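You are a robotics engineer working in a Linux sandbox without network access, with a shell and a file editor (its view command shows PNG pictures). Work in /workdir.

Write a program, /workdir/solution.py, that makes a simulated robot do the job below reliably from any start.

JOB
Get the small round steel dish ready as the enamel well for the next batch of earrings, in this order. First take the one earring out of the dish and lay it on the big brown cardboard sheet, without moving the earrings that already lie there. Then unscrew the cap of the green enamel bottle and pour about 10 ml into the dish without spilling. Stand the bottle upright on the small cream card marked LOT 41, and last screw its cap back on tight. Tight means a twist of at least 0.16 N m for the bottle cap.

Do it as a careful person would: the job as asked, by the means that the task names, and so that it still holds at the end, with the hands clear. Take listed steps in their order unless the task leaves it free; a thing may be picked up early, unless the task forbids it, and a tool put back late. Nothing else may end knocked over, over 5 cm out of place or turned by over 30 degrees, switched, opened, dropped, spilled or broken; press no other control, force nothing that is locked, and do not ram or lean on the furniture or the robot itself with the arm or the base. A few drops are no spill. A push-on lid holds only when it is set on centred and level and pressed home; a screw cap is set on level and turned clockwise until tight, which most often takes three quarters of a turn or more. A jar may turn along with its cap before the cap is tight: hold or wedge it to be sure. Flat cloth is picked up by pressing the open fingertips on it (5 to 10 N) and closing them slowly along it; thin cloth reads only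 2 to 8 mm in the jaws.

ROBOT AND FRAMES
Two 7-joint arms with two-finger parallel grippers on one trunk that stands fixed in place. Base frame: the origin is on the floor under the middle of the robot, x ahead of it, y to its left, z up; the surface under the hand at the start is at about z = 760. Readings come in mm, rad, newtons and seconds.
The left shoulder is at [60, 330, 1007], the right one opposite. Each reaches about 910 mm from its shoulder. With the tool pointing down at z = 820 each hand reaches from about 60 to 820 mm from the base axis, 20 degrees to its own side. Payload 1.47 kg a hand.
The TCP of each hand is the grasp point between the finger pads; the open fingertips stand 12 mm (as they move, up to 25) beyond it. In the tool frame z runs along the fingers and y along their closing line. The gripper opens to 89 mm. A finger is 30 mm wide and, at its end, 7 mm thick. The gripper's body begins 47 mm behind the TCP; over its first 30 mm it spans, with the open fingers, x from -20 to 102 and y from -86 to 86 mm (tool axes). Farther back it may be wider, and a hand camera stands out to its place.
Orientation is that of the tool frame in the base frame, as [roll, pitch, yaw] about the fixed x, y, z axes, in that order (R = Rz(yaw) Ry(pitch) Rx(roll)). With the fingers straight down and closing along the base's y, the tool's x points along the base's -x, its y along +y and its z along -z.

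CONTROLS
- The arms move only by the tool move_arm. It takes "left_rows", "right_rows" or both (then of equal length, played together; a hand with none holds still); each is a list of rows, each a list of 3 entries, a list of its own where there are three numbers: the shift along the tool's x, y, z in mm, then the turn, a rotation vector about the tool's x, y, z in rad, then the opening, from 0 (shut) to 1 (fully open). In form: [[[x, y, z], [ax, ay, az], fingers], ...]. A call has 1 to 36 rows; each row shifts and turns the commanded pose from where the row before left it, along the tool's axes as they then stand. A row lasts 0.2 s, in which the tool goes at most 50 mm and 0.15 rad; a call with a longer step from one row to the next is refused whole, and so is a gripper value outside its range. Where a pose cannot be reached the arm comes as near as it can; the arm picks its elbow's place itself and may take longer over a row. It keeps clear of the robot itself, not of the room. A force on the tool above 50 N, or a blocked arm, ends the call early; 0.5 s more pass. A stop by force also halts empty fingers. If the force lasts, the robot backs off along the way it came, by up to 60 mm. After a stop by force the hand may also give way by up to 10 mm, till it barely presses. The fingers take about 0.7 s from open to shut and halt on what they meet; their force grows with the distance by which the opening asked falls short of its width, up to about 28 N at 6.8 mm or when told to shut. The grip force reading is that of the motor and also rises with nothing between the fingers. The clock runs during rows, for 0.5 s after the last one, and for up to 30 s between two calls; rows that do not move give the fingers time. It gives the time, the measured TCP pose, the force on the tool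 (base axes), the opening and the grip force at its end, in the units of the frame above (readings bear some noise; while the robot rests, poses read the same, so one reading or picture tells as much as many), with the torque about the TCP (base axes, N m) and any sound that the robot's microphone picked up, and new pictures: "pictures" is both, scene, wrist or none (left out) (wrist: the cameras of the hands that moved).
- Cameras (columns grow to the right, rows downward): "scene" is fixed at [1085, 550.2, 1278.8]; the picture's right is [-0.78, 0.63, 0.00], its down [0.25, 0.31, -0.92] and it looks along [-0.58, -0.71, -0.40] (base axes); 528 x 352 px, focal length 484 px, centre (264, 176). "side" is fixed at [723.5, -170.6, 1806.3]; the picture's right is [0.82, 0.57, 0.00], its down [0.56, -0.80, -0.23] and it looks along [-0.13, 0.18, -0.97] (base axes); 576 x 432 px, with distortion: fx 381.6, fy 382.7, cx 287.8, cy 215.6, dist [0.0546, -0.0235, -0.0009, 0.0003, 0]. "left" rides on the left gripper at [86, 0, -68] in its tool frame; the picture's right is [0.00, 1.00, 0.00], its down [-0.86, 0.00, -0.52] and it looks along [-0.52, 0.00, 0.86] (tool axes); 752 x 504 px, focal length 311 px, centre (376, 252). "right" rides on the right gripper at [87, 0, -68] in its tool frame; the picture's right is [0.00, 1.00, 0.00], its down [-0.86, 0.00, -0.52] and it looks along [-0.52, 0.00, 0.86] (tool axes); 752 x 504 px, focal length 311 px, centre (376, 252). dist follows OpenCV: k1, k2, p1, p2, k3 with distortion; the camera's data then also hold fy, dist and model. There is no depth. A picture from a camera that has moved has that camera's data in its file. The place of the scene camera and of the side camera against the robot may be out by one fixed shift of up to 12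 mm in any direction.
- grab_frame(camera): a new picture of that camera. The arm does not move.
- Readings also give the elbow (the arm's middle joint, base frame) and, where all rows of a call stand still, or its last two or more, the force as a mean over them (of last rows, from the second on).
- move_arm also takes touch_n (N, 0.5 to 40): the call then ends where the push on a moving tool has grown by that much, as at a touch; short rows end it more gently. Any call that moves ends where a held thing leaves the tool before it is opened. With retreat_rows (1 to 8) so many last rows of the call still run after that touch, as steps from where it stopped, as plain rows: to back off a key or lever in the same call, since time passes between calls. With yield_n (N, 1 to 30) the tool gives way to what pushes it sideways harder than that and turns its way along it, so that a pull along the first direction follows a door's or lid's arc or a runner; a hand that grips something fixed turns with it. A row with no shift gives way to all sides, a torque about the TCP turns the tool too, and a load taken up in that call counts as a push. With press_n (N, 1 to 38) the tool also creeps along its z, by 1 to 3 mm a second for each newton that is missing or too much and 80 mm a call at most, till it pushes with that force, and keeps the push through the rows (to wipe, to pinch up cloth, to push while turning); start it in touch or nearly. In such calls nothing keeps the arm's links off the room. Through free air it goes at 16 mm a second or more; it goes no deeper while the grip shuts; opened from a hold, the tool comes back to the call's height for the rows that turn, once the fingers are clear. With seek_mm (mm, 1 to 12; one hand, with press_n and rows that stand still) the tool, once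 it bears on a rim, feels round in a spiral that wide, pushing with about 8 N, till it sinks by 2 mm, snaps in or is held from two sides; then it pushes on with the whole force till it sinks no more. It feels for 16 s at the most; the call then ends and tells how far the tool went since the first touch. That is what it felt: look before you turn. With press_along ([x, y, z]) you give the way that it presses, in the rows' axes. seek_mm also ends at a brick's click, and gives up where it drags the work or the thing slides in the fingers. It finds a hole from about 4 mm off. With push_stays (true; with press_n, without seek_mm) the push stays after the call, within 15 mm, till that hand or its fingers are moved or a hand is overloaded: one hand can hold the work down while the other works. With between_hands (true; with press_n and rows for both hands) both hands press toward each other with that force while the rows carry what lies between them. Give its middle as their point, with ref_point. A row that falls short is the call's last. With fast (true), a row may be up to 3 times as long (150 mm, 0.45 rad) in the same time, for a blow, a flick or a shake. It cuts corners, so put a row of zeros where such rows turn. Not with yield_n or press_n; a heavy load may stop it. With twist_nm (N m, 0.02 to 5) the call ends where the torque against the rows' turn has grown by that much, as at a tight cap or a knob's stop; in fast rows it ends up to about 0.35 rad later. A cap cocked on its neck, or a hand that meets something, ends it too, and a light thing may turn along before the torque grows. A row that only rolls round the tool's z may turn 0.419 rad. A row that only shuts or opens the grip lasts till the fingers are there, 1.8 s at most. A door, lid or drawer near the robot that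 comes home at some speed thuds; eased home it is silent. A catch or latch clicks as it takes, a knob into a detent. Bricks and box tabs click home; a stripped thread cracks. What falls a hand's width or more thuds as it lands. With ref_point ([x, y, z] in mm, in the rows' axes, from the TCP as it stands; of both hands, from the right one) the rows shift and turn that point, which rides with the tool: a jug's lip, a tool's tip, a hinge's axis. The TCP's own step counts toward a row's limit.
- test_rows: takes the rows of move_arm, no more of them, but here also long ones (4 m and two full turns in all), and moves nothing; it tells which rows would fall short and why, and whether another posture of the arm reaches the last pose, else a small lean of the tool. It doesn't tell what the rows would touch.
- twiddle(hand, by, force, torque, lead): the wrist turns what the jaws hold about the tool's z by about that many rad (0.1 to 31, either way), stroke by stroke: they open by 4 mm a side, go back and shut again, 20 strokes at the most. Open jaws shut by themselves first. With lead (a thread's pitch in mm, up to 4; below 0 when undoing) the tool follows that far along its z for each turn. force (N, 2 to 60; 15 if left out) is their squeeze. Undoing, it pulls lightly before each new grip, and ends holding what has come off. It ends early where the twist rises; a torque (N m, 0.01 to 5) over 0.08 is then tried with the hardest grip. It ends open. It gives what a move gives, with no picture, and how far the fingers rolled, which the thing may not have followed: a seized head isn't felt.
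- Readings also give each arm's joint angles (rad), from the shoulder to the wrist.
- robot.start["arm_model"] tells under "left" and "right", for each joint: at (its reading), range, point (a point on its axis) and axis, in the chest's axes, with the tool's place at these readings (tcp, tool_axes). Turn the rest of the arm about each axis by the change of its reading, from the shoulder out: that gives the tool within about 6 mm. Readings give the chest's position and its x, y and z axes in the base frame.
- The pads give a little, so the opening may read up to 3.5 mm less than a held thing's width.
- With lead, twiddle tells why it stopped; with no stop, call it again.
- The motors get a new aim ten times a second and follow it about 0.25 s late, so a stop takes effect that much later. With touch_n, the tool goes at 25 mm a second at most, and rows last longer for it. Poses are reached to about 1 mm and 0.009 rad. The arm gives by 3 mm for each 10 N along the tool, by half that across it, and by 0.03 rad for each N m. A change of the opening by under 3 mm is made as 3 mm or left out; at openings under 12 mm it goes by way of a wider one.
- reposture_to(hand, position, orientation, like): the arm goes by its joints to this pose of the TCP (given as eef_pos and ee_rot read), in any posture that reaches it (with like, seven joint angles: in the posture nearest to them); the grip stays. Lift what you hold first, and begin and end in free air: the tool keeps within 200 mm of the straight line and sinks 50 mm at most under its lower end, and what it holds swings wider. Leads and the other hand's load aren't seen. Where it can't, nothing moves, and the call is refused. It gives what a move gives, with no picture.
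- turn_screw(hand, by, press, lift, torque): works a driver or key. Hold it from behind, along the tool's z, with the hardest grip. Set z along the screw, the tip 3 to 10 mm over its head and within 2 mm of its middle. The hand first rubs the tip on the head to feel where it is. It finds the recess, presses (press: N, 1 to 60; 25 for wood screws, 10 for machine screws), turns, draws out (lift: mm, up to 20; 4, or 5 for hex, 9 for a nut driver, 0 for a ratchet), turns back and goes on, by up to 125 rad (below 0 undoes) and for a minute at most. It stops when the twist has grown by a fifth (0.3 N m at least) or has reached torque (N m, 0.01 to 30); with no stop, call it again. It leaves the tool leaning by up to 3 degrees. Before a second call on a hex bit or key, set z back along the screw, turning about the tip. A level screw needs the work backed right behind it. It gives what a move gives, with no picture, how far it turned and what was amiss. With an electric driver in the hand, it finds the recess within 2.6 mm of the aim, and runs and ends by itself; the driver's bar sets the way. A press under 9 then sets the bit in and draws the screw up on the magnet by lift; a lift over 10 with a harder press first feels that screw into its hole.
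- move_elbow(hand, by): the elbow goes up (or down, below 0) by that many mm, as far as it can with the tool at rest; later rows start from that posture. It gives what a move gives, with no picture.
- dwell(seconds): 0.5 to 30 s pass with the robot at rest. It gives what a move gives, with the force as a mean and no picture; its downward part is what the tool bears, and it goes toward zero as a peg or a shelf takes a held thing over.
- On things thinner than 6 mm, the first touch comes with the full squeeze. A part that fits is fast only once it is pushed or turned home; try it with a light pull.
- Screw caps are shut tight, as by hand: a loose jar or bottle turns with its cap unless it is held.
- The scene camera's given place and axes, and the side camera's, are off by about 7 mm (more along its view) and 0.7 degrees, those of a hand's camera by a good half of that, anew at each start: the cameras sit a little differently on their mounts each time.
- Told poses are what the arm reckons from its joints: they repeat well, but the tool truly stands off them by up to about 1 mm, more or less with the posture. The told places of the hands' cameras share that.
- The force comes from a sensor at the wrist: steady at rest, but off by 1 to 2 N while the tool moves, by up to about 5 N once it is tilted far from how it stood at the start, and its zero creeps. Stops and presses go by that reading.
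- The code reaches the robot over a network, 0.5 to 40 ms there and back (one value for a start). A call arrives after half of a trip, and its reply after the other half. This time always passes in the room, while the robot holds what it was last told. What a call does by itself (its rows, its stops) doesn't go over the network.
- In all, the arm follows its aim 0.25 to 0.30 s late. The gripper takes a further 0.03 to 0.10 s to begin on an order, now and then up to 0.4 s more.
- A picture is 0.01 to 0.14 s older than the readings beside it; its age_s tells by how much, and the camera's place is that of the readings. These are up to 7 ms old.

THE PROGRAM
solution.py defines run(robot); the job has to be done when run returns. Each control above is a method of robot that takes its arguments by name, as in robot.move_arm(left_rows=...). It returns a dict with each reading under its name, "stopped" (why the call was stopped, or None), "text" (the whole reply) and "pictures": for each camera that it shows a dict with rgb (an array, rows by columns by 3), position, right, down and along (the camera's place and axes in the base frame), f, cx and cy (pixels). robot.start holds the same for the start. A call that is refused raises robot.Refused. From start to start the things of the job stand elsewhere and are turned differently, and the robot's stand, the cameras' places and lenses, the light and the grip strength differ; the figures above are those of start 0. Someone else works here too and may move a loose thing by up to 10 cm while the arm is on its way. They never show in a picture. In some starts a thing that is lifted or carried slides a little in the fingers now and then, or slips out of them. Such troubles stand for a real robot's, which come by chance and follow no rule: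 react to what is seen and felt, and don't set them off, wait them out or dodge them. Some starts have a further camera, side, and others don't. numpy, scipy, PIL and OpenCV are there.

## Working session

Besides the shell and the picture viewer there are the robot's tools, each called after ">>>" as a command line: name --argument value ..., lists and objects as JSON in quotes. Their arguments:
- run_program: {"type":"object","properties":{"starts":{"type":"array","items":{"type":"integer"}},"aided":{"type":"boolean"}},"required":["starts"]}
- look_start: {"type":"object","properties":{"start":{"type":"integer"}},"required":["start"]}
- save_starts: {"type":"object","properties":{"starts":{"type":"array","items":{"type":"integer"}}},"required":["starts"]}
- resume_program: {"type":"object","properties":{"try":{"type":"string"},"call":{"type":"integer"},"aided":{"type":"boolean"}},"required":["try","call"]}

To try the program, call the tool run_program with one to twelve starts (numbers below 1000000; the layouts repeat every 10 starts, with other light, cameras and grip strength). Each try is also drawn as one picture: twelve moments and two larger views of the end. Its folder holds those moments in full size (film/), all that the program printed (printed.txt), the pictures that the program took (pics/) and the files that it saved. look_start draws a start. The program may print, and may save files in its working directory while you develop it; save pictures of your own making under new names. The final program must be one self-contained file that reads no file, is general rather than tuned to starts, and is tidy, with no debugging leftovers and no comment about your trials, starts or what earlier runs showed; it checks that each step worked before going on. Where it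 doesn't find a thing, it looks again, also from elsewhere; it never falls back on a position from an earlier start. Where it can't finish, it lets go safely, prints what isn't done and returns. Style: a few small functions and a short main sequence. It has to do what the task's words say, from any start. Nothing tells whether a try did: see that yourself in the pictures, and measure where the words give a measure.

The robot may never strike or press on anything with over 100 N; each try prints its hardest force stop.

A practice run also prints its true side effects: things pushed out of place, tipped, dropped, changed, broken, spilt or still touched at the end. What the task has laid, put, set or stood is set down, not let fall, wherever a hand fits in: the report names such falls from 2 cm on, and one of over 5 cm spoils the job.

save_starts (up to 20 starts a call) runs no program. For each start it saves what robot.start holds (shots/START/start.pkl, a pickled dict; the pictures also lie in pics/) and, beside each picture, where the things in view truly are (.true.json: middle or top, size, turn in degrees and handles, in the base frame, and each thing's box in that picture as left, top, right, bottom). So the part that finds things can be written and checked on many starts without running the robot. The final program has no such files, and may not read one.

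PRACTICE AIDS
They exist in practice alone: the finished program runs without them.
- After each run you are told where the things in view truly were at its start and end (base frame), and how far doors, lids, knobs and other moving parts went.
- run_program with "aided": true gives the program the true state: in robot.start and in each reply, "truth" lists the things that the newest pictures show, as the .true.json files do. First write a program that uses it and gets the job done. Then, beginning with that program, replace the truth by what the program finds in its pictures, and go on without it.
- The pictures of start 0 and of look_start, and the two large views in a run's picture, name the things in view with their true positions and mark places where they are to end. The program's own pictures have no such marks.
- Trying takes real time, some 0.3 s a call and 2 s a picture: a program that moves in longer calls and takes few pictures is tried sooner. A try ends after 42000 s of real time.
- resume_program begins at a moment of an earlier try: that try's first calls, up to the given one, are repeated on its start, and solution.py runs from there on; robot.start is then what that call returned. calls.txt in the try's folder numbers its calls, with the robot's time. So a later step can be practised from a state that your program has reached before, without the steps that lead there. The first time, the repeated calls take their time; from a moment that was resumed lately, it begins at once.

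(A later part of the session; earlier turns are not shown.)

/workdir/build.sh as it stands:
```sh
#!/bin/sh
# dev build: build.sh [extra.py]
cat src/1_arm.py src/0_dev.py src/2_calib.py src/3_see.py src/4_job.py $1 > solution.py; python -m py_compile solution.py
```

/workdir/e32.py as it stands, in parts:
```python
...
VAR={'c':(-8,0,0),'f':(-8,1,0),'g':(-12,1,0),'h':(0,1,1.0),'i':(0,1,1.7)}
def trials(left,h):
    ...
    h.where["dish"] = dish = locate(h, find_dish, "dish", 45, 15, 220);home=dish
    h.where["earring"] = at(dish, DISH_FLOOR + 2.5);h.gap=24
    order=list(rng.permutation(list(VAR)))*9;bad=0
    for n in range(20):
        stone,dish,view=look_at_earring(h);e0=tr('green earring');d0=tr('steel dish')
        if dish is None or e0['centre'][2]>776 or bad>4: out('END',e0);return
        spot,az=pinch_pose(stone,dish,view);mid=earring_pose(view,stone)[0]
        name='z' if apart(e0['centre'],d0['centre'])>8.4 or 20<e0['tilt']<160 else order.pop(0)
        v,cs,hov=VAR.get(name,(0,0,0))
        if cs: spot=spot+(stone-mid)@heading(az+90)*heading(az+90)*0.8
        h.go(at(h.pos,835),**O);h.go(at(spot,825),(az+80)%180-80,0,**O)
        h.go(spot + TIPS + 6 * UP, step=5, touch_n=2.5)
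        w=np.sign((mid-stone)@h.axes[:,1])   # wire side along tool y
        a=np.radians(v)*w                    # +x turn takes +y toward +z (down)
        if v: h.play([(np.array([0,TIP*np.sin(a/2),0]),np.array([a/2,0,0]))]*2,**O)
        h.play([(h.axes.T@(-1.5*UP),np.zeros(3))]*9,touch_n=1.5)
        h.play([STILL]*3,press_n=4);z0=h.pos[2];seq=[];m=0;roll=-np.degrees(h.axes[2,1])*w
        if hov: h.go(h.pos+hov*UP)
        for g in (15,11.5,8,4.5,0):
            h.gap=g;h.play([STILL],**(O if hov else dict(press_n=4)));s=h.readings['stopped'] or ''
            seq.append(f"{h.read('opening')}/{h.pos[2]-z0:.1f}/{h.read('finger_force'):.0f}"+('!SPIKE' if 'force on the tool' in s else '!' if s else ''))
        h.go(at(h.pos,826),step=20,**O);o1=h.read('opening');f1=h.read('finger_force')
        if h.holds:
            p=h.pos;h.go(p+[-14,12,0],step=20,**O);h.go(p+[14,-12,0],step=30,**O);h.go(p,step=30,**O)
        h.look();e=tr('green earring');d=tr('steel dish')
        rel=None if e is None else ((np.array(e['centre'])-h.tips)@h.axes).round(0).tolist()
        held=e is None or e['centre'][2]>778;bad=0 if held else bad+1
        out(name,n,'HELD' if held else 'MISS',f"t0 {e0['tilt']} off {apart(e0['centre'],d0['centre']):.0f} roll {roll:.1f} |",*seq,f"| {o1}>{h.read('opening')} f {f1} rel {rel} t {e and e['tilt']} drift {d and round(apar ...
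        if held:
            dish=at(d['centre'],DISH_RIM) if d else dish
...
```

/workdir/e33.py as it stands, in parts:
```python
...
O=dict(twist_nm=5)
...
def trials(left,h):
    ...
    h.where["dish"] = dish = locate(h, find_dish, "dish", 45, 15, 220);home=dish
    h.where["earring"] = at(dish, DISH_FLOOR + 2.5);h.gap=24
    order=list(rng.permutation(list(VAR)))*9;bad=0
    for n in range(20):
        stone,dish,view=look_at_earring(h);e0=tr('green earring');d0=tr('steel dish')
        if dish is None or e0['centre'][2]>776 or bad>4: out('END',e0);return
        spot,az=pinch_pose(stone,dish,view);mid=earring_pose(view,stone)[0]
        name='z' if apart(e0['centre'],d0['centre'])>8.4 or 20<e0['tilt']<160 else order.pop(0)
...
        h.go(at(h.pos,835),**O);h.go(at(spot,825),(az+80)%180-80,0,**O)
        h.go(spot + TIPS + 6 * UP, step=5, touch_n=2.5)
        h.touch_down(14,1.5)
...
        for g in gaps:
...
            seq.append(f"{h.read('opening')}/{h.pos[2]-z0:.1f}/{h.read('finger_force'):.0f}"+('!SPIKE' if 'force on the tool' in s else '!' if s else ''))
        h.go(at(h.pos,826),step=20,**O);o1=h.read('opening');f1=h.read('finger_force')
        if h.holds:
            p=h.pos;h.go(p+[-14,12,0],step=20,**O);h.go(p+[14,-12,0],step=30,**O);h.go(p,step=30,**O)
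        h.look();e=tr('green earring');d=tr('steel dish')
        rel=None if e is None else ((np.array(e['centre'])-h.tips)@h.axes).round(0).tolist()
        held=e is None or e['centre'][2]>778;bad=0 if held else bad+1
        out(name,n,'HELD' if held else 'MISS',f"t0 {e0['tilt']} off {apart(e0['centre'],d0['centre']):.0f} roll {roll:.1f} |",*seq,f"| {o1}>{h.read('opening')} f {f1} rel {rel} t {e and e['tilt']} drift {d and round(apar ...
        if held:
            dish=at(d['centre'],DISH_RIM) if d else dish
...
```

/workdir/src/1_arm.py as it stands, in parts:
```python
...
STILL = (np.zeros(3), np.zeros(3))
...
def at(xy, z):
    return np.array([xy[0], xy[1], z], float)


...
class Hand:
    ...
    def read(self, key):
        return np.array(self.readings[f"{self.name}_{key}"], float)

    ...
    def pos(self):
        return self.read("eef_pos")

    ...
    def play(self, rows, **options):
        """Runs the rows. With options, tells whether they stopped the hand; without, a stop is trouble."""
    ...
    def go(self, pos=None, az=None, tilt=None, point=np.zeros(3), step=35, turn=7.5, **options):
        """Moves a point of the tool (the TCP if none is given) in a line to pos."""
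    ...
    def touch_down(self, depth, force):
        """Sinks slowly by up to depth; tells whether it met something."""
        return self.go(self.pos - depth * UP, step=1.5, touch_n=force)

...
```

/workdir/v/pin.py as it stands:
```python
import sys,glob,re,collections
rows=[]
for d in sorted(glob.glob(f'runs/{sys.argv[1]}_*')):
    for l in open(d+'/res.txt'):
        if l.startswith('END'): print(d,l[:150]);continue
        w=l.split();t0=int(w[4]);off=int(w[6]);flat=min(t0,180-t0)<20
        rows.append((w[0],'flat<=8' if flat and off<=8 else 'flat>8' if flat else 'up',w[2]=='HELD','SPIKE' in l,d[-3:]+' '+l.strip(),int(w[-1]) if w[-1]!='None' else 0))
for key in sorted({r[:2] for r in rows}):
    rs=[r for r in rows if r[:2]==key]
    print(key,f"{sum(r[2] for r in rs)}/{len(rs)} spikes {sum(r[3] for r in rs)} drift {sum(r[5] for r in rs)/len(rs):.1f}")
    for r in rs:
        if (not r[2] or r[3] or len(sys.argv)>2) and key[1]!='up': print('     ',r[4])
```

>>> run_program --starts '[110,111,112,113,114,115,116,118]' --aided true

```text
start 110: the program ran to its end; ended at 132 s after 117 calls; force stops 0; side effects: earring stock green is still touched; picture: runs/053_start110/film.png
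truly, at the start (base frame, mm): green earring middle [590.0, -61.0, 769.0], turned 90.0 degrees; cardboard sheet middle [758.0, -184.0, 762.0], turned 90.0 degrees; green enamel bottle middle [639.0, 145.0, 806.0], turned -72.0 degrees; steel dish middle [590.0, -60.0, 774.0], turned 90.0 degrees; lot card middle [480.0, 20.0, 760.0], turned 90.0 degrees; bottle cap middle [515.0, 330.0, 852.0], turned 90.0 degrees; bottle cap middle [570.0, 275.0, 852.0], turned 90.0 degrees; black enamel bottle middle [515.0, 330.0, 808.0], turned 90.0 degrees; bottle cap middle [575.0, 385.0, 852.0], turned 90.0 degrees; bottle cap middle [510.0, 450.0, 864.0], turned -90.0 degrees; yellow enamel bottle middle [570.0, 275.0, 808.0], turned 90.0 degrees; bottle cap middle [639.0, 145.0, 848.0], turned -72.0 degrees; white enamel bottle middle [575.0, 385.0, 808.0], turned 90.0 degrees; hardener bottle middle [510.0, 450.0, 814.0], turned -90.0 degrees; spray button middle [685.0, 86.0, 861.0], slid to -0.0 (shut 0.0, open 5.0); thinner spray bottle middle [685.0, 86.0, 805.0], turned 30.0 degrees
truly, at the end (base frame, mm): green earring middle [598.0, -66.0, 770.0], turned -42.0 degrees; cardboard sheet middle [758.0, -184.0, 762.0], turned 90.0 degrees; green enamel bottle middle [639.0, 145.0, 806.0], turned -72.0 degrees; steel dish middle [598.0, -69.0, 774.0], turned 91.0 degrees; lot card middle [480.0, 20.0, 760.0], turned 90.0 degrees; red earring middle [713.0, -35.0, 762.0], turned -101.0 degrees; red earring middle [712.0, -34.0, 768.0], turned -22.0 degrees; red earring middle [713.0, -25.0, 772.0], turned -55.0 degrees; red earring middle [712.0, -23.0, 762.0], turned 94.0 degrees; red earring middle [716.0, -27.0, 764.0], turned -7.0 degrees; red earring middle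 [726.0, -39.0, 771.0], turned 82.0 degrees; red earring middle [717.0, -12.0, 765.0], turned 136.0 degrees; red earring middle [726.0, -18.0, 770.0], turned -125.0 degrees; red earring middle [726.0, -34.0, 769.0], turned 25.0 degrees; red earring middle [723.0, -12.0, 770.0], turned 30.0 degrees; red earring middle [740.0, -32.0, 766.0], turned -63.0 degrees
truly, parts that move: spray button slides from 0 (shut) to 5 (open) mm: -0 at the start, -0 to -0 on the way, -0 at the end
Not done: t (row 1 steps farther than a row can; nothing moved).

start 111: the program ran to its end; ended at 291 s after 278 calls; force stops 1, the hardest at 50 N; side effects: none; picture: runs/053_start111/film.png
truly, at the start (base frame, mm): green earring middle [640.0, -60.0, 769.0], turned 90.0 degrees; cardboard sheet middle [808.0, -183.0, 762.0], turned 90.0 degrees; green enamel bottle middle [718.0, 210.0, 806.0], turned 7.0 degrees; steel dish middle [640.0, -60.0, 774.0], turned 90.0 degrees; lot card middle [532.0, 69.0, 760.0], turned -114.0 degrees; bottle cap middle [565.0, 330.0, 852.0], turned 90.0 degrees; bottle cap middle [620.0, 275.0, 852.0], turned 90.0 degrees; black enamel bottle middle [565.0, 330.0, 808.0], turned 90.0 degrees; bottle cap middle [560.0, 450.0, 864.0], turned -90.0 degrees; yellow enamel bottle middle [620.0, 275.0, 808.0], turned 90.0 degrees; bottle cap middle [625.0, 385.0, 852.0], turned 90.0 degrees; hardener bottle middle [560.0, 450.0, 814.0], turned -90.0 degrees; white enamel bottle middle [625.0, 385.0, 808.0], turned 90.0 degrees; bottle cap middle [718.0, 210.0, 848.0], turned 7.0 degrees; spray button middle [735.0, 87.0, 861.0], slid to -0.0 (shut 0.0, open 5.0); wooden stirrer middle [565.0, 547.0, 828.0], turned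 90.0 degrees
truly, at the end (base frame, mm): green earring middle [640.0, -18.0, 769.0], turned 159.0 degrees; cardboard sheet middle [808.0, -183.0, 762.0], turned 90.0 degrees; green enamel bottle middle [718.0, 210.0, 806.0], turned 7.0 degrees; steel dish middle [636.0, -35.0, 774.0], turned 91.0 degrees; lot card middle [532.0, 69.0, 760.0], turned -114.0 degrees; red earring middle [763.0, -24.0, 772.0], turned -55.0 degrees; red earring middle [762.0, -33.0, 768.0], turned -22.0 degrees; red earring middle [767.0, -12.0, 765.0], turned 136.0 degrees; thinner spray bottle middle [735.0, 87.0, 805.0], turned 30.0 degrees; red earring middle [776.0, -17.0, 770.0], turned -125.0 degrees; red earring middle [776.0, -38.0, 771.0], turned 82.0 degrees; spray button middle [735.0, 87.0, 861.0], slid to -0.0 (shut 0.0, open 5.0); red earring middle [773.0, -12.0, 770.0], turned 30.0 degrees; red earring middle [776.0, -34.0, 769.0], turned 25.0 degrees; red earring middle [778.0, -14.0, 768.0], turned -30.0 degrees; red earring middle [788.0, -11.0, 767.0], turned 171.0 degrees
truly, parts that move: spray button slides from 0 (shut) to 5 (open) mm: -0 at the start, -0 to -0 on the way, -0 at the end
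Done.

start 112: the program ran to its end; ended at 90 s after 72 calls; force stops 0; side effects: earring stock green is still touched; picture: runs/053_start112/film.png
truly, at the start (base frame, mm): cardboard sheet middle [758.0, -184.0, 762.0], turned 90.0 degrees; green enamel bottle middle [802.0, 65.0, 806.0], turned -55.0 degrees; steel dish middle [590.0, -60.0, 774.0], turned 90.0 degrees; lot card middle [483.0, -7.0, 760.0], turned 8.0 degrees; bottle cap middle [570.0, 275.0, 852.0], turned 90.0 degrees; bottle cap middle [515.0, 330.0, 852.0], turned 90.0 degrees; yellow enamel bottle middle [570.0, 275.0, 808.0], turned 90.0 degrees; spray button middle [685.0, 86.0, 861.0], slid to -0.0 (shut 0.0, open 5.0); black enamel bottle middle [515.0, 330.0, 808.0], turned 90.0 degrees; bottle cap middle [575.0, 385.0, 852.0], turned 90.0 degrees; thinner spray bottle middle [685.0, 86.0, 805.0], turned 30.0 degrees; bottle cap middle [510.0, 450.0, 864.0], turned -90.0 degrees; bottle cap middle [742.0, 125.0, 837.0], turned 90.0 degrees; white enamel bottle middle [575.0, 385.0, 808.0], turned 90.0 degrees
truly, at the end (base frame, mm): green earring middle [593.0, -63.0, 769.0], turned 127.0 degrees; cardboard sheet middle [758.0, -184.0, 762.0], turned 90.0 degrees; green enamel bottle middle [802.0, 65.0, 806.0], turned -55.0 degrees; steel dish middle [592.0, -64.0, 774.0], turned 92.0 degrees; lot card middle [483.0, -7.0, 760.0], turned 8.0 degrees; red earring middle [713.0, -25.0, 772.0], turned -55.0 degrees; red earring middle [712.0, -34.0, 768.0], turned -22.0 degrees; red earring middle [712.0, -23.0, 762.0], turned 94.0 degrees; red earring middle [717.0, -12.0, 765.0], turned 136.0 degrees; red earring middle [726.0, -39.0, 771.0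], turned 82.0 degrees; red earring middle [726.0, -18.0, 770.0], turned -125.0 degrees; red earring middle [726.0, -34.0, 769.0], turned 25.0 degrees; red earring middle [723.0, -12.0, 770.0], turned 30.0 degrees; red earring middle [732.0, -25.0, 765.0], turned -86.0 degrees; red earring middle [728.0, -15.0, 768.0], turned -30.0 degrees; red earring middle [740.0, -32.0, 766.0], turned -63.0 degrees
truly, parts that move: spray button slides from 0 (shut) to 5 (open) mm: -0 at the start, -0 to -0 on the way, -0 at the end
Not done: t (row 1 steps farther than a row can; nothing moved).

start 113: the program ran to its end; ended at 176 s after 157 calls; force stops 0; side effects: earring stock green is still touched; picture: runs/053_start113/film.png
truly, at the start (base frame, mm): green earring middle [640.0, -110.0, 769.0], turned 90.0 degrees; cardboard sheet middle [808.0, -233.0, 762.0], turned 90.0 degrees; green enamel bottle middle [875.0, 190.0, 806.0], turned -125.0 degrees; steel dish middle [640.0, -110.0, 774.0], turned 90.0 degrees; lot card middle [530.0, -30.0, 760.0], turned 90.0 degrees; bottle cap middle [565.0, 280.0, 852.0], turned 90.0 degrees; bottle cap middle [620.0, 225.0, 852.0], turned 90.0 degrees; black enamel bottle middle [565.0, 280.0, 808.0], turned 90.0 degrees; bottle cap middle [560.0, 400.0, 864.0], turned -90.0 degrees; yellow enamel bottle middle [620.0, 225.0, 808.0], turned 90.0 degrees; bottle cap middle [625.0, 335.0, 852.0], turned 90.0 degrees; white enamel bottle middle [625.0, 335.0, 808.0], turned 90.0 degrees; hardener bottle middle [560.0, 400.0, 814.0], turned -90.0 degrees; spray button middle [735.0, 37.0, 861.0], slid to -0.0 (shut 0.0, open 5.0); wooden stirrer middle [565.0, 497.0, 828.0], turned 90.0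 degrees; mixing cup middle [735.0, 270.0, 786.0], turned 90.0 degrees
truly, at the end (base frame, mm): green earring middle [643.0, -118.0, 769.0], turned 119.0 degrees; cardboard sheet middle [808.0, -233.0, 762.0], turned 90.0 degrees; green enamel bottle middle [875.0, 190.0, 806.0], turned -125.0 degrees; steel dish middle [643.0, -120.0, 774.0], turned 90.0 degrees; lot card middle [530.0, -30.0, 760.0], turned 90.0 degrees; red earring middle [763.0, -84.0, 762.0], turned -101.0 degrees; red earring middle [763.0, -74.0, 772.0], turned -55.0 degrees; red earring middle [762.0, -83.0, 768.0], turned -22.0 degrees; red earring middle [762.0, -73.0, 762.0], turned 94.0 degrees; red earring middle [767.0, -62.0, 765.0], turned 136.0 degrees; red earring middle [776.0, -88.0, 771.0], turned 82.0 degrees; red earring middle [776.0, -67.0, 770.0], turned -125.0 degrees; red earring middle [776.0, -84.0, 769.0], turned 25.0 degrees; red earring middle [773.0, -62.0, 762.0], turned -64.0 degrees; red earring middle [781.0, -67.0, 767.0], turned 179.0 degrees; red earring middle [773.0, -62.0, 770.0], turned 30.0 degrees
truly, parts that move: spray button slides from 0 (shut) to 5 (open) mm: -0 at the start, -0 to -0 on the way, -0 at the end
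Not done: t (row 1 steps farther than a row can; nothing moved).

start 114: the program ran to its end; ended at 168 s after 146 calls; force stops 0; side effects: earring stock green is still touched; picture: runs/053_start114/film.png
truly, at the start (base frame, mm): green earring middle [590.0, -111.0, 769.0], turned 90.0 degrees; cardboard sheet middle [758.0, -234.0, 762.0], turned 90.0 degrees; green enamel bottle middle [828.0, 103.0, 806.0], turned -35.0 degrees; steel dish middle [590.0, -110.0, 774.0], turned 90.0 degrees; lot card middle [471.0, 1.0, 760.0], turned 84.0 degrees; bottle cap middle [515.0, 280.0, 852.0], turned 90.0 degrees; bottle cap middle [570.0, 225.0, 852.0], turned 90.0 degrees; black enamel bottle middle [515.0, 280.0, 808.0], turned 90.0 degrees; bottle cap middle [575.0, 335.0, 852.0], turned 90.0 degrees; yellow enamel bottle middle [570.0, 225.0, 808.0], turned 90.0 degrees; bottle cap middle [510.0, 400.0, 864.0], turned -90.0 degrees; white enamel bottle middle [575.0, 335.0, 808.0], turned 90.0 degrees; hardener bottle middle [510.0, 400.0, 814.0], turned -90.0 degrees; spray button middle [685.0, 36.0, 861.0], slid to -0.0 (shut 0.0, open 5.0); mixing cup middle [685.0, 270.0, 786.0], turned 90.0 degrees; wooden stirrer middle [515.0, 497.0, 828.0], turned 90.0 degrees
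truly, at the end (base frame, mm): green earring middle [600.0, -105.0, 769.0], turned -73.0 degrees; cardboard sheet middle [758.0, -234.0, 762.0], turned 90.0 degrees; green enamel bottle middle [828.0, 103.0, 806.0], turned -35.0 degrees; steel dish middle [599.0, -106.0, 774.0], turned 83.0 degrees; lot card middle [471.0, 1.0, 760.0], turned 84.0 degrees; red earring middle [713.0, -75.0, 772.0], turned -55.0 degrees; red earring middle [712.0, -84.0, 768.0], turned -22.0 degrees; red earring middle [712.0, -73.0, 762.0], turned 94.0 degrees; red earring middle [717.0, -62.0, 765.0], turned 136.0 degrees; red earring middle [726.0, -89.0, 771.0], turned 82.0 degrees; red earring middle [726.0, -68.0, 770.0], turned -125.0 degrees; red earring middle [726.0, -84.0, 769.0], turned 25.0 degrees; red earring middle [731.0, -67.0, 767.0], turned 179.0 degrees; red earring middle [723.0, -62.0, 770.0], turned 30.0 degrees; red earring middle [728.0, -65.0, 768.0], turned -30.0 degrees; red earring middle [738.0, -78.0, 767.0], turned -10.0 degrees
truly, parts that move: spray button slides from 0 (shut) to 5 (open) mm: -0 at the start, -0 to -0 on the way, -0 at the end
Not done: t (row 1 steps farther than a row can; nothing moved).

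start 115: the program ran to its end; ended at 261 s after 240 calls; force stops 0; side effects: earring stock green is still touched; picture: runs/053_start115/film.png
truly, at the start (base frame, mm): green earring middle [590.0, -111.0, 769.0], turned 90.0 degrees; cardboard sheet middle [758.0, -234.0, 762.0], turned 90.0 degrees; green enamel bottle middle [887.0, 88.0, 806.0], turned 13.0 degrees; steel dish middle [590.0, -110.0, 774.0], turned 90.0 degrees; lot card middle [471.0, 8.0, 760.0], turned -178.0 degrees; bottle cap middle [515.0, 280.0, 852.0], turned 90.0 degrees; bottle cap middle [570.0, 225.0, 852.0], turned 90.0 degrees; black enamel bottle middle [515.0, 280.0, 808.0], turned 90.0 degrees; bottle cap middle [575.0, 335.0, 852.0], turned 90.0 degrees; bottle cap middle [510.0, 400.0, 864.0], turned -90.0 degrees; yellow enamel bottle middle [570.0, 225.0, 808.0], turned 90.0 degrees; white enamel bottle middle [575.0, 335.0, 808.0], turned 90.0 degrees; hardener bottle middle [510.0, 400.0, 814.0], turned -90.0 degrees; spray button middle [685.0, 36.0, 861.0], slid to -0.0 (shut 0.0, open 5.0); mixing cup middle [685.0, 270.0, 786.0], turned 90.0 degrees; wooden stirrer middle [515.0, 497.0, 828.0], turned 90.0 degrees
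truly, at the end (base frame, mm): green earring middle [604.0, -89.0, 769.0], turned -91.0 degrees; cardboard sheet middle [758.0, -234.0, 762.0], turned 90.0 degrees; green enamel bottle middle [887.0, 88.0, 806.0], turned 13.0 degrees; steel dish middle [603.0, -91.0, 774.0], turned 98.0 degrees; lot card middle [471.0, 8.0, 760.0], turned -178.0 degrees; red earring middle [713.0, -75.0, 772.0], turned -55.0 degrees; red earring middle [712.0, -84.0, 768.0], turned -22.0 degrees; red earring middle [712.0, -73.0, 762.0], turned 94.0 degrees; red earring middle [717.0, -62.0, 765.0], turned 136.0 degrees; red earring middle [726.0, -89.0, 771.0], turned 82.0 degrees; red earring middle [726.0, -68.0, 770.0], turned -125.0 degrees; red earring middle [726.0, -84.0, 769.0], turned 25.0 degrees; red earring middle [731.0, -67.0, 767.0], turned 179.0 degrees; red earring middle [723.0, -62.0, 770.0], turned 30.0 degrees; red earring middle [732.0, -75.0, 765.0], turned -86.0 degrees; red earring middle [740.0, -82.0, 766.0], turned -63.0 degrees
truly, parts that move: spray button slides from 0 (shut) to 5 (open) mm: -0 at the start, -0 to -0 on the way, -0 at the end
Not done: t (row 1 steps farther than a row can; nothing moved).

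start 116: the program ran to its end; ended at 378 s after 333 calls; force stops 0; side effects: earring stock green is still touched; picture: runs/053_start116/film.png
truly, at the start (base frame, mm): cardboard sheet middle [758.0, -183.0, 762.0], turned 90.0 degrees; green enamel bottle middle [818.0, 239.0, 806.0], turned -128.0 degrees; steel dish middle [590.0, -60.0, 774.0], turned 90.0 degrees; lot card middle [488.0, -102.0, 760.0], turned 0.0 degrees; bottle cap middle [515.0, 330.0, 852.0], turned 90.0 degrees; bottle cap middle [570.0, 275.0, 852.0], turned 90.0 degrees; black enamel bottle middle [515.0, 330.0, 808.0], turned 90.0 degrees; bottle cap middle [575.0, 385.0, 852.0], turned 90.0 degrees; bottle cap middle [510.0, 450.0, 864.0], turned -90.0 degrees; yellow enamel bottle middle [570.0, 275.0, 808.0], turned 90.0 degrees; white enamel bottle middle [575.0, 385.0, 808.0], turned 90.0 degrees; hardener bottle middle [510.0, 450.0, 814.0], turned -90.0 degrees; spray button middle [685.0, 87.0, 861.0], slid to -0.0 (shut 0.0, open 5.0); wooden stirrer middle [515.0, 547.0, 828.0], turned 90.0 degrees; thinner spray bottle middle [685.0, 87.0, 805.0], turned 30.0 degrees; mixing cup middle [685.0, 320.0, 786.0], turned 90.0 degrees
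truly, at the end (base frame, mm): green earring middle [622.0, -61.0, 771.0], turned 99.0 degrees; cardboard sheet middle [758.0, -183.0, 762.0], turned 90.0 degrees; green enamel bottle middle [818.0, 239.0, 806.0], turned -128.0 degrees; steel dish middle [623.0, -63.0, 774.0], turned 85.0 degrees; lot card middle [488.0, -102.0, 760.0], turned 0.0 degrees; red earring middle [713.0, -24.0, 772.0], turned -55.0 degrees; red earring middle [713.0, -34.0, 762.0], turned -101.0 degrees; red earring middle [712.0, -33.0, 768.0], turned -22.0 degrees; red earring middle [715.0, -25.0, 769.0], turned -87.0 degrees; red earring middle [712.0, -23.0, 762.0], turned 94.0 degrees; red earring middle [716.0, -26.0, 764.0], turned -7.0 degrees; red earring middle [717.0, -12.0, 765.0], turned 136.0 degrees; red earring middle [722.0, -35.0, 766.0], turned -49.0 degrees; red earring middle [726.0, -38.0, 771.0], turned 82.0 degrees; red earring middle [726.0, -17.0, 770.0], turned -125.0 degrees; red earring middle [726.0, -34.0, 769.0], turned 25.0 degrees
truly, parts that move: spray button slides from 0 (shut) to 5 (open) mm: -0 at the start, -0 to -0 on the way, -0 at the end
Not done: t (row 1 steps farther than a row can; nothing moved).

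start 118: the program ran to its end; ended at 142 s after 121 calls; force stops 0; side effects: earring stock green is still touched; picture: runs/053_start118/film.png
truly, at the start (base frame, mm): green earring middle [590.0, -60.0, 769.0], turned 90.0 degrees; cardboard sheet middle [758.0, -183.0, 762.0], turned 90.0 degrees; green enamel bottle middle [587.0, 220.0, 806.0], turned 35.0 degrees; steel dish middle [590.0, -60.0, 774.0], turned 90.0 degrees; lot card middle [480.0, 20.0, 760.0], turned 90.0 degrees; bottle cap middle [515.0, 330.0, 852.0], turned 90.0 degrees; bottle cap middle [570.0, 275.0, 852.0], turned 90.0 degrees; bottle cap middle [587.0, 220.0, 848.0], turned 35.0 degrees; black enamel bottle middle [515.0, 330.0, 808.0], turned 90.0 degrees; bottle cap middle [510.0, 450.0, 864.0], turned -90.0 degrees; bottle cap middle [575.0, 385.0, 852.0], turned 90.0 degrees; yellow enamel bottle middle [570.0, 275.0, 808.0], turned 90.0 degrees; white enamel bottle middle [575.0, 385.0, 808.0], turned 90.0 degrees; hardener bottle middle [510.0, 450.0, 814.0], turned -90.0 degrees; spray button middle [685.0, 87.0, 861.0], slid to -0.0 (shut 0.0, open 5.0); red earring middle [713.0, -24.0, 772.0], turned -55.0 degrees
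truly, at the end (base frame, mm): green earring middle [595.0, -55.0, 772.0], turned -140.0 degrees; cardboard sheet middle [758.0, -183.0, 762.0], turned 90.0 degrees; green enamel bottle middle [587.0, 220.0, 806.0], turned 35.0 degrees; steel dish middle [591.0, -59.0, 774.0], turned 92.0 degrees; lot card middle [480.0, 20.0, 760.0], turned 90.0 degrees; red earring middle [713.0, -34.0, 762.0], turned -101.0 degrees; red earring middle [713.0, -24.0, 772.0], turned -55.0 degrees; red earring middle [712.0, -33.0, 768.0], turned -22.0 degrees; red earring middle [715.0, -25.0, 769.0], turned -87.0 degrees; red earring middle [712.0, -23.0, 762.0], turned 94.0 degrees; red earring middle [716.0, -26.0, 764.0], turned -7.0 degrees; red earring middle [717.0, -12.0, 765.0], turned 136.0 degrees; red earring middle [722.0, -35.0, 766.0], turned -49.0 degrees; red earring middle [726.0, -38.0, 771.0], turned 82.0 degrees; red earring middle [726.0, -17.0, 770.0], turned -125.0 degrees; red earring middle [726.0, -34.0, 769.0], turned 25.0 degrees
truly, parts that move: spray button slides from 0 (shut) to 5 (open) mm: -0 at the start, -0 to -0 on the way, -0 at the end
Not done: t (row 1 steps farther than a row can; nothing moved).
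```

```bash
cd /workdir; python v/pin.py 053 | cut -c1-210
```

```text
runs/053_start111 END {'name': 'green earring', 'centre': [640.0, -18.0, 769.0], 'size': [15.0, 17.0, 6.0], 'yaw': 159.0, 'tilt': 166, 'foot_top_z': [764.0, 774.0]}

('c', 'flat<=8') 5/7 spikes 0 drift 3.9
      110 c 0 MISS t0 14 off 1 roll -7.9 | 14.7/-0.5/0 12.0/-0.8/0 7.6/-1.0/0 3.2/-0.1/25 2.8/0.4/24 | 2.3>0.0 f 24.2 rel [0.0, 30.0, 28.0] t 23 drift 5
      116 c 2 MISS t0 166 off 4 roll -7.6 | 14.8/-0.5/0 11.9/-0.8/0 7.5/-0.9/0 2.9/0.2/24 2.9/0.2/24 | 0.0>0.0 f 6.1 rel [5.0, 4.0, 24.0] t 48 drift 3
('f', 'flat<=8') 2/5 spikes 0 drift 2.4
      111 f 0 MISS t0 14 off 0 roll -8.0 | 14.7/-0.4/0 11.5/-0.6/0 7.7/-0.7/0 3.5/-1.6/0 0.0/-2.2/23 | 0.0>0.0 f 23.0 rel [-5.0, 22.0, 31.0] t 14 drift 4
      115 f 2 MISS t0 14 off 2 roll -7.6 | 15.0/-0.3/0 11.2/-0.7/0 8.4/-0.8/0 3.8/-0.6/26 3.8/-0.5/25 | 0.0>0.0 f 6.5 rel [-6.0, -14.0, 30.0] t 166 drift 2
      116 f 9 MISS t0 14 off 8 roll -7.6 | 15.1/-0.5/0 11.3/-0.6/0 7.5/-0.8/0 4.1/-0.4/26 4.1/-0.4/26 | 3.5>0.0 f 25.2 rel [3.0, -5.0, 30.0] t 166 drift 2
('h', 'flat<=8') 3/5 spikes 0 drift 3.4
      116 h 0 MISS t0 14 off 0 roll -0.0 | 14.8/0.1/0 8.7/1.4/2 8.7/1.4/2 3.2/2.8/22 3.2/2.8/22 | 2.0>0.0 f 20.7 rel [9.0, 1.0, 27.0] t 166 drift 8
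      118 h 0 MISS t0 14 off 0 roll -0.1 | 13.6/0.2/0 11.5/1.0/0 2.8/3.1/9 2.8/3.1/25 2.8/3.1/25 | 0.0>0.0 f 6.6 rel [8.0, 14.0, 26.0] t 15 drift 4
('i', 'flat<=8') 2/4 spikes 0 drift 2.8
      111 i 6 MISS t0 166 off 2 roll 0.2 | 15.0/0.2/0 11.9/0.7/0! 8.0/1.2/0 3.8/2.1/0 2.4/2.8/24 | 2.4>0.0 f 24.5 rel [-17.0, -9.0, 30.0] t 14 drift 1
      114 i 0 MISS t0 14 off 1 roll 0.3 | 14.7/0.0/0 12.3/0.3/1 7.9/1.4/0 4.8/2.6/0! 0.0/2.8/23 | 0.0>0.0 f 23.2 rel [-3.0, 20.0, 31.0] t 14 drift 5
('z', 'flat>8') 8/12 spikes 1 drift 7.1
      111 z 3 MISS t0 166 off 14 roll 0.0 | 15.0/0.1/1 11.9/1.0/0 7.3/2.5/0! 3.5/5.7/0! 0.0/5.2/23 | 0.0>0.0 f 23.0 rel [7.0, -6.0, 31.0] t 166 drift 6
      111 z 4 MISS t0 166 off 12 roll 0.0 | 15.0/0.1/0 12.2/0.0/3 8.0/1.8/4 3.5/5.6/0! 0.0/5.1/23 | 0.0>0.0 f 22.2 rel [4.0, -8.0, 31.0] t 166 drift 9
      111 z 7 MISS t0 14 off 16 roll 0.1 | 14.7/0.1/0 11.9/0.9/0!SPIKE 8.0/1.2/0 3.8/5.0/0! 0.0/4.0/22 | 0.0>0.0 f 22.1 rel [-20.0, -1.0, 27.0] t 53 drift 7
      116 z 7 MISS t0 14 off 10 roll 0.3 | 15.1/0.0/0 11.9/0.0/2 5.2/3.1/8 2.3/2.9/24 2.3/2.9/24 | 2.3>0.0 f 25.0 rel [1.0, 10.0, 29.0] t 23 drift 4
('z', 'up') 6/12 spikes 0 drift 6.4
```

```bash
cd /workdir
python - <<'EOF'
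s=open('e32.py').read()
import re
s=re.sub(r"VAR=\{.*\}","VAR={'base':(4,(0,)),'s16':(16,(15,11.5,0)),'s26':(26,(15,11.5,0)),'o20':(20,(0,)),'n8':(8,(15,0))}",s)
s=s.replace("v,cs,hov=VAR.get(name,(0,0,0))","press,gaps=VAR.get(name,(4,(0,)))")
s=re.sub(r"        if cs: .*\n","",s)
a=s.index("        w=np.sign");b=s.index("        h.go(at(h.pos,826)")
s=s[:a]+'''        h.touch_down(14,1.5)
        h.play([STILL]*3,press_n=press);z0=h.pos[2];seq=[];roll=z0
        for g in gaps:
            h.gap=g;h.play([STILL],press_n=press);s=h.readings['stopped'] or ''
            seq.append(f"{h.read('opening')}/{h.pos[2]-z0:.1f}/{h.read('finger_force'):.0f}"+('!SPIKE' if 'force on the tool' in s else '!' if s else ''))
'''+s[b:]
open('e33.py','w').write(s)
EOF
./build.sh e33.py
```

```text
(no output)
```

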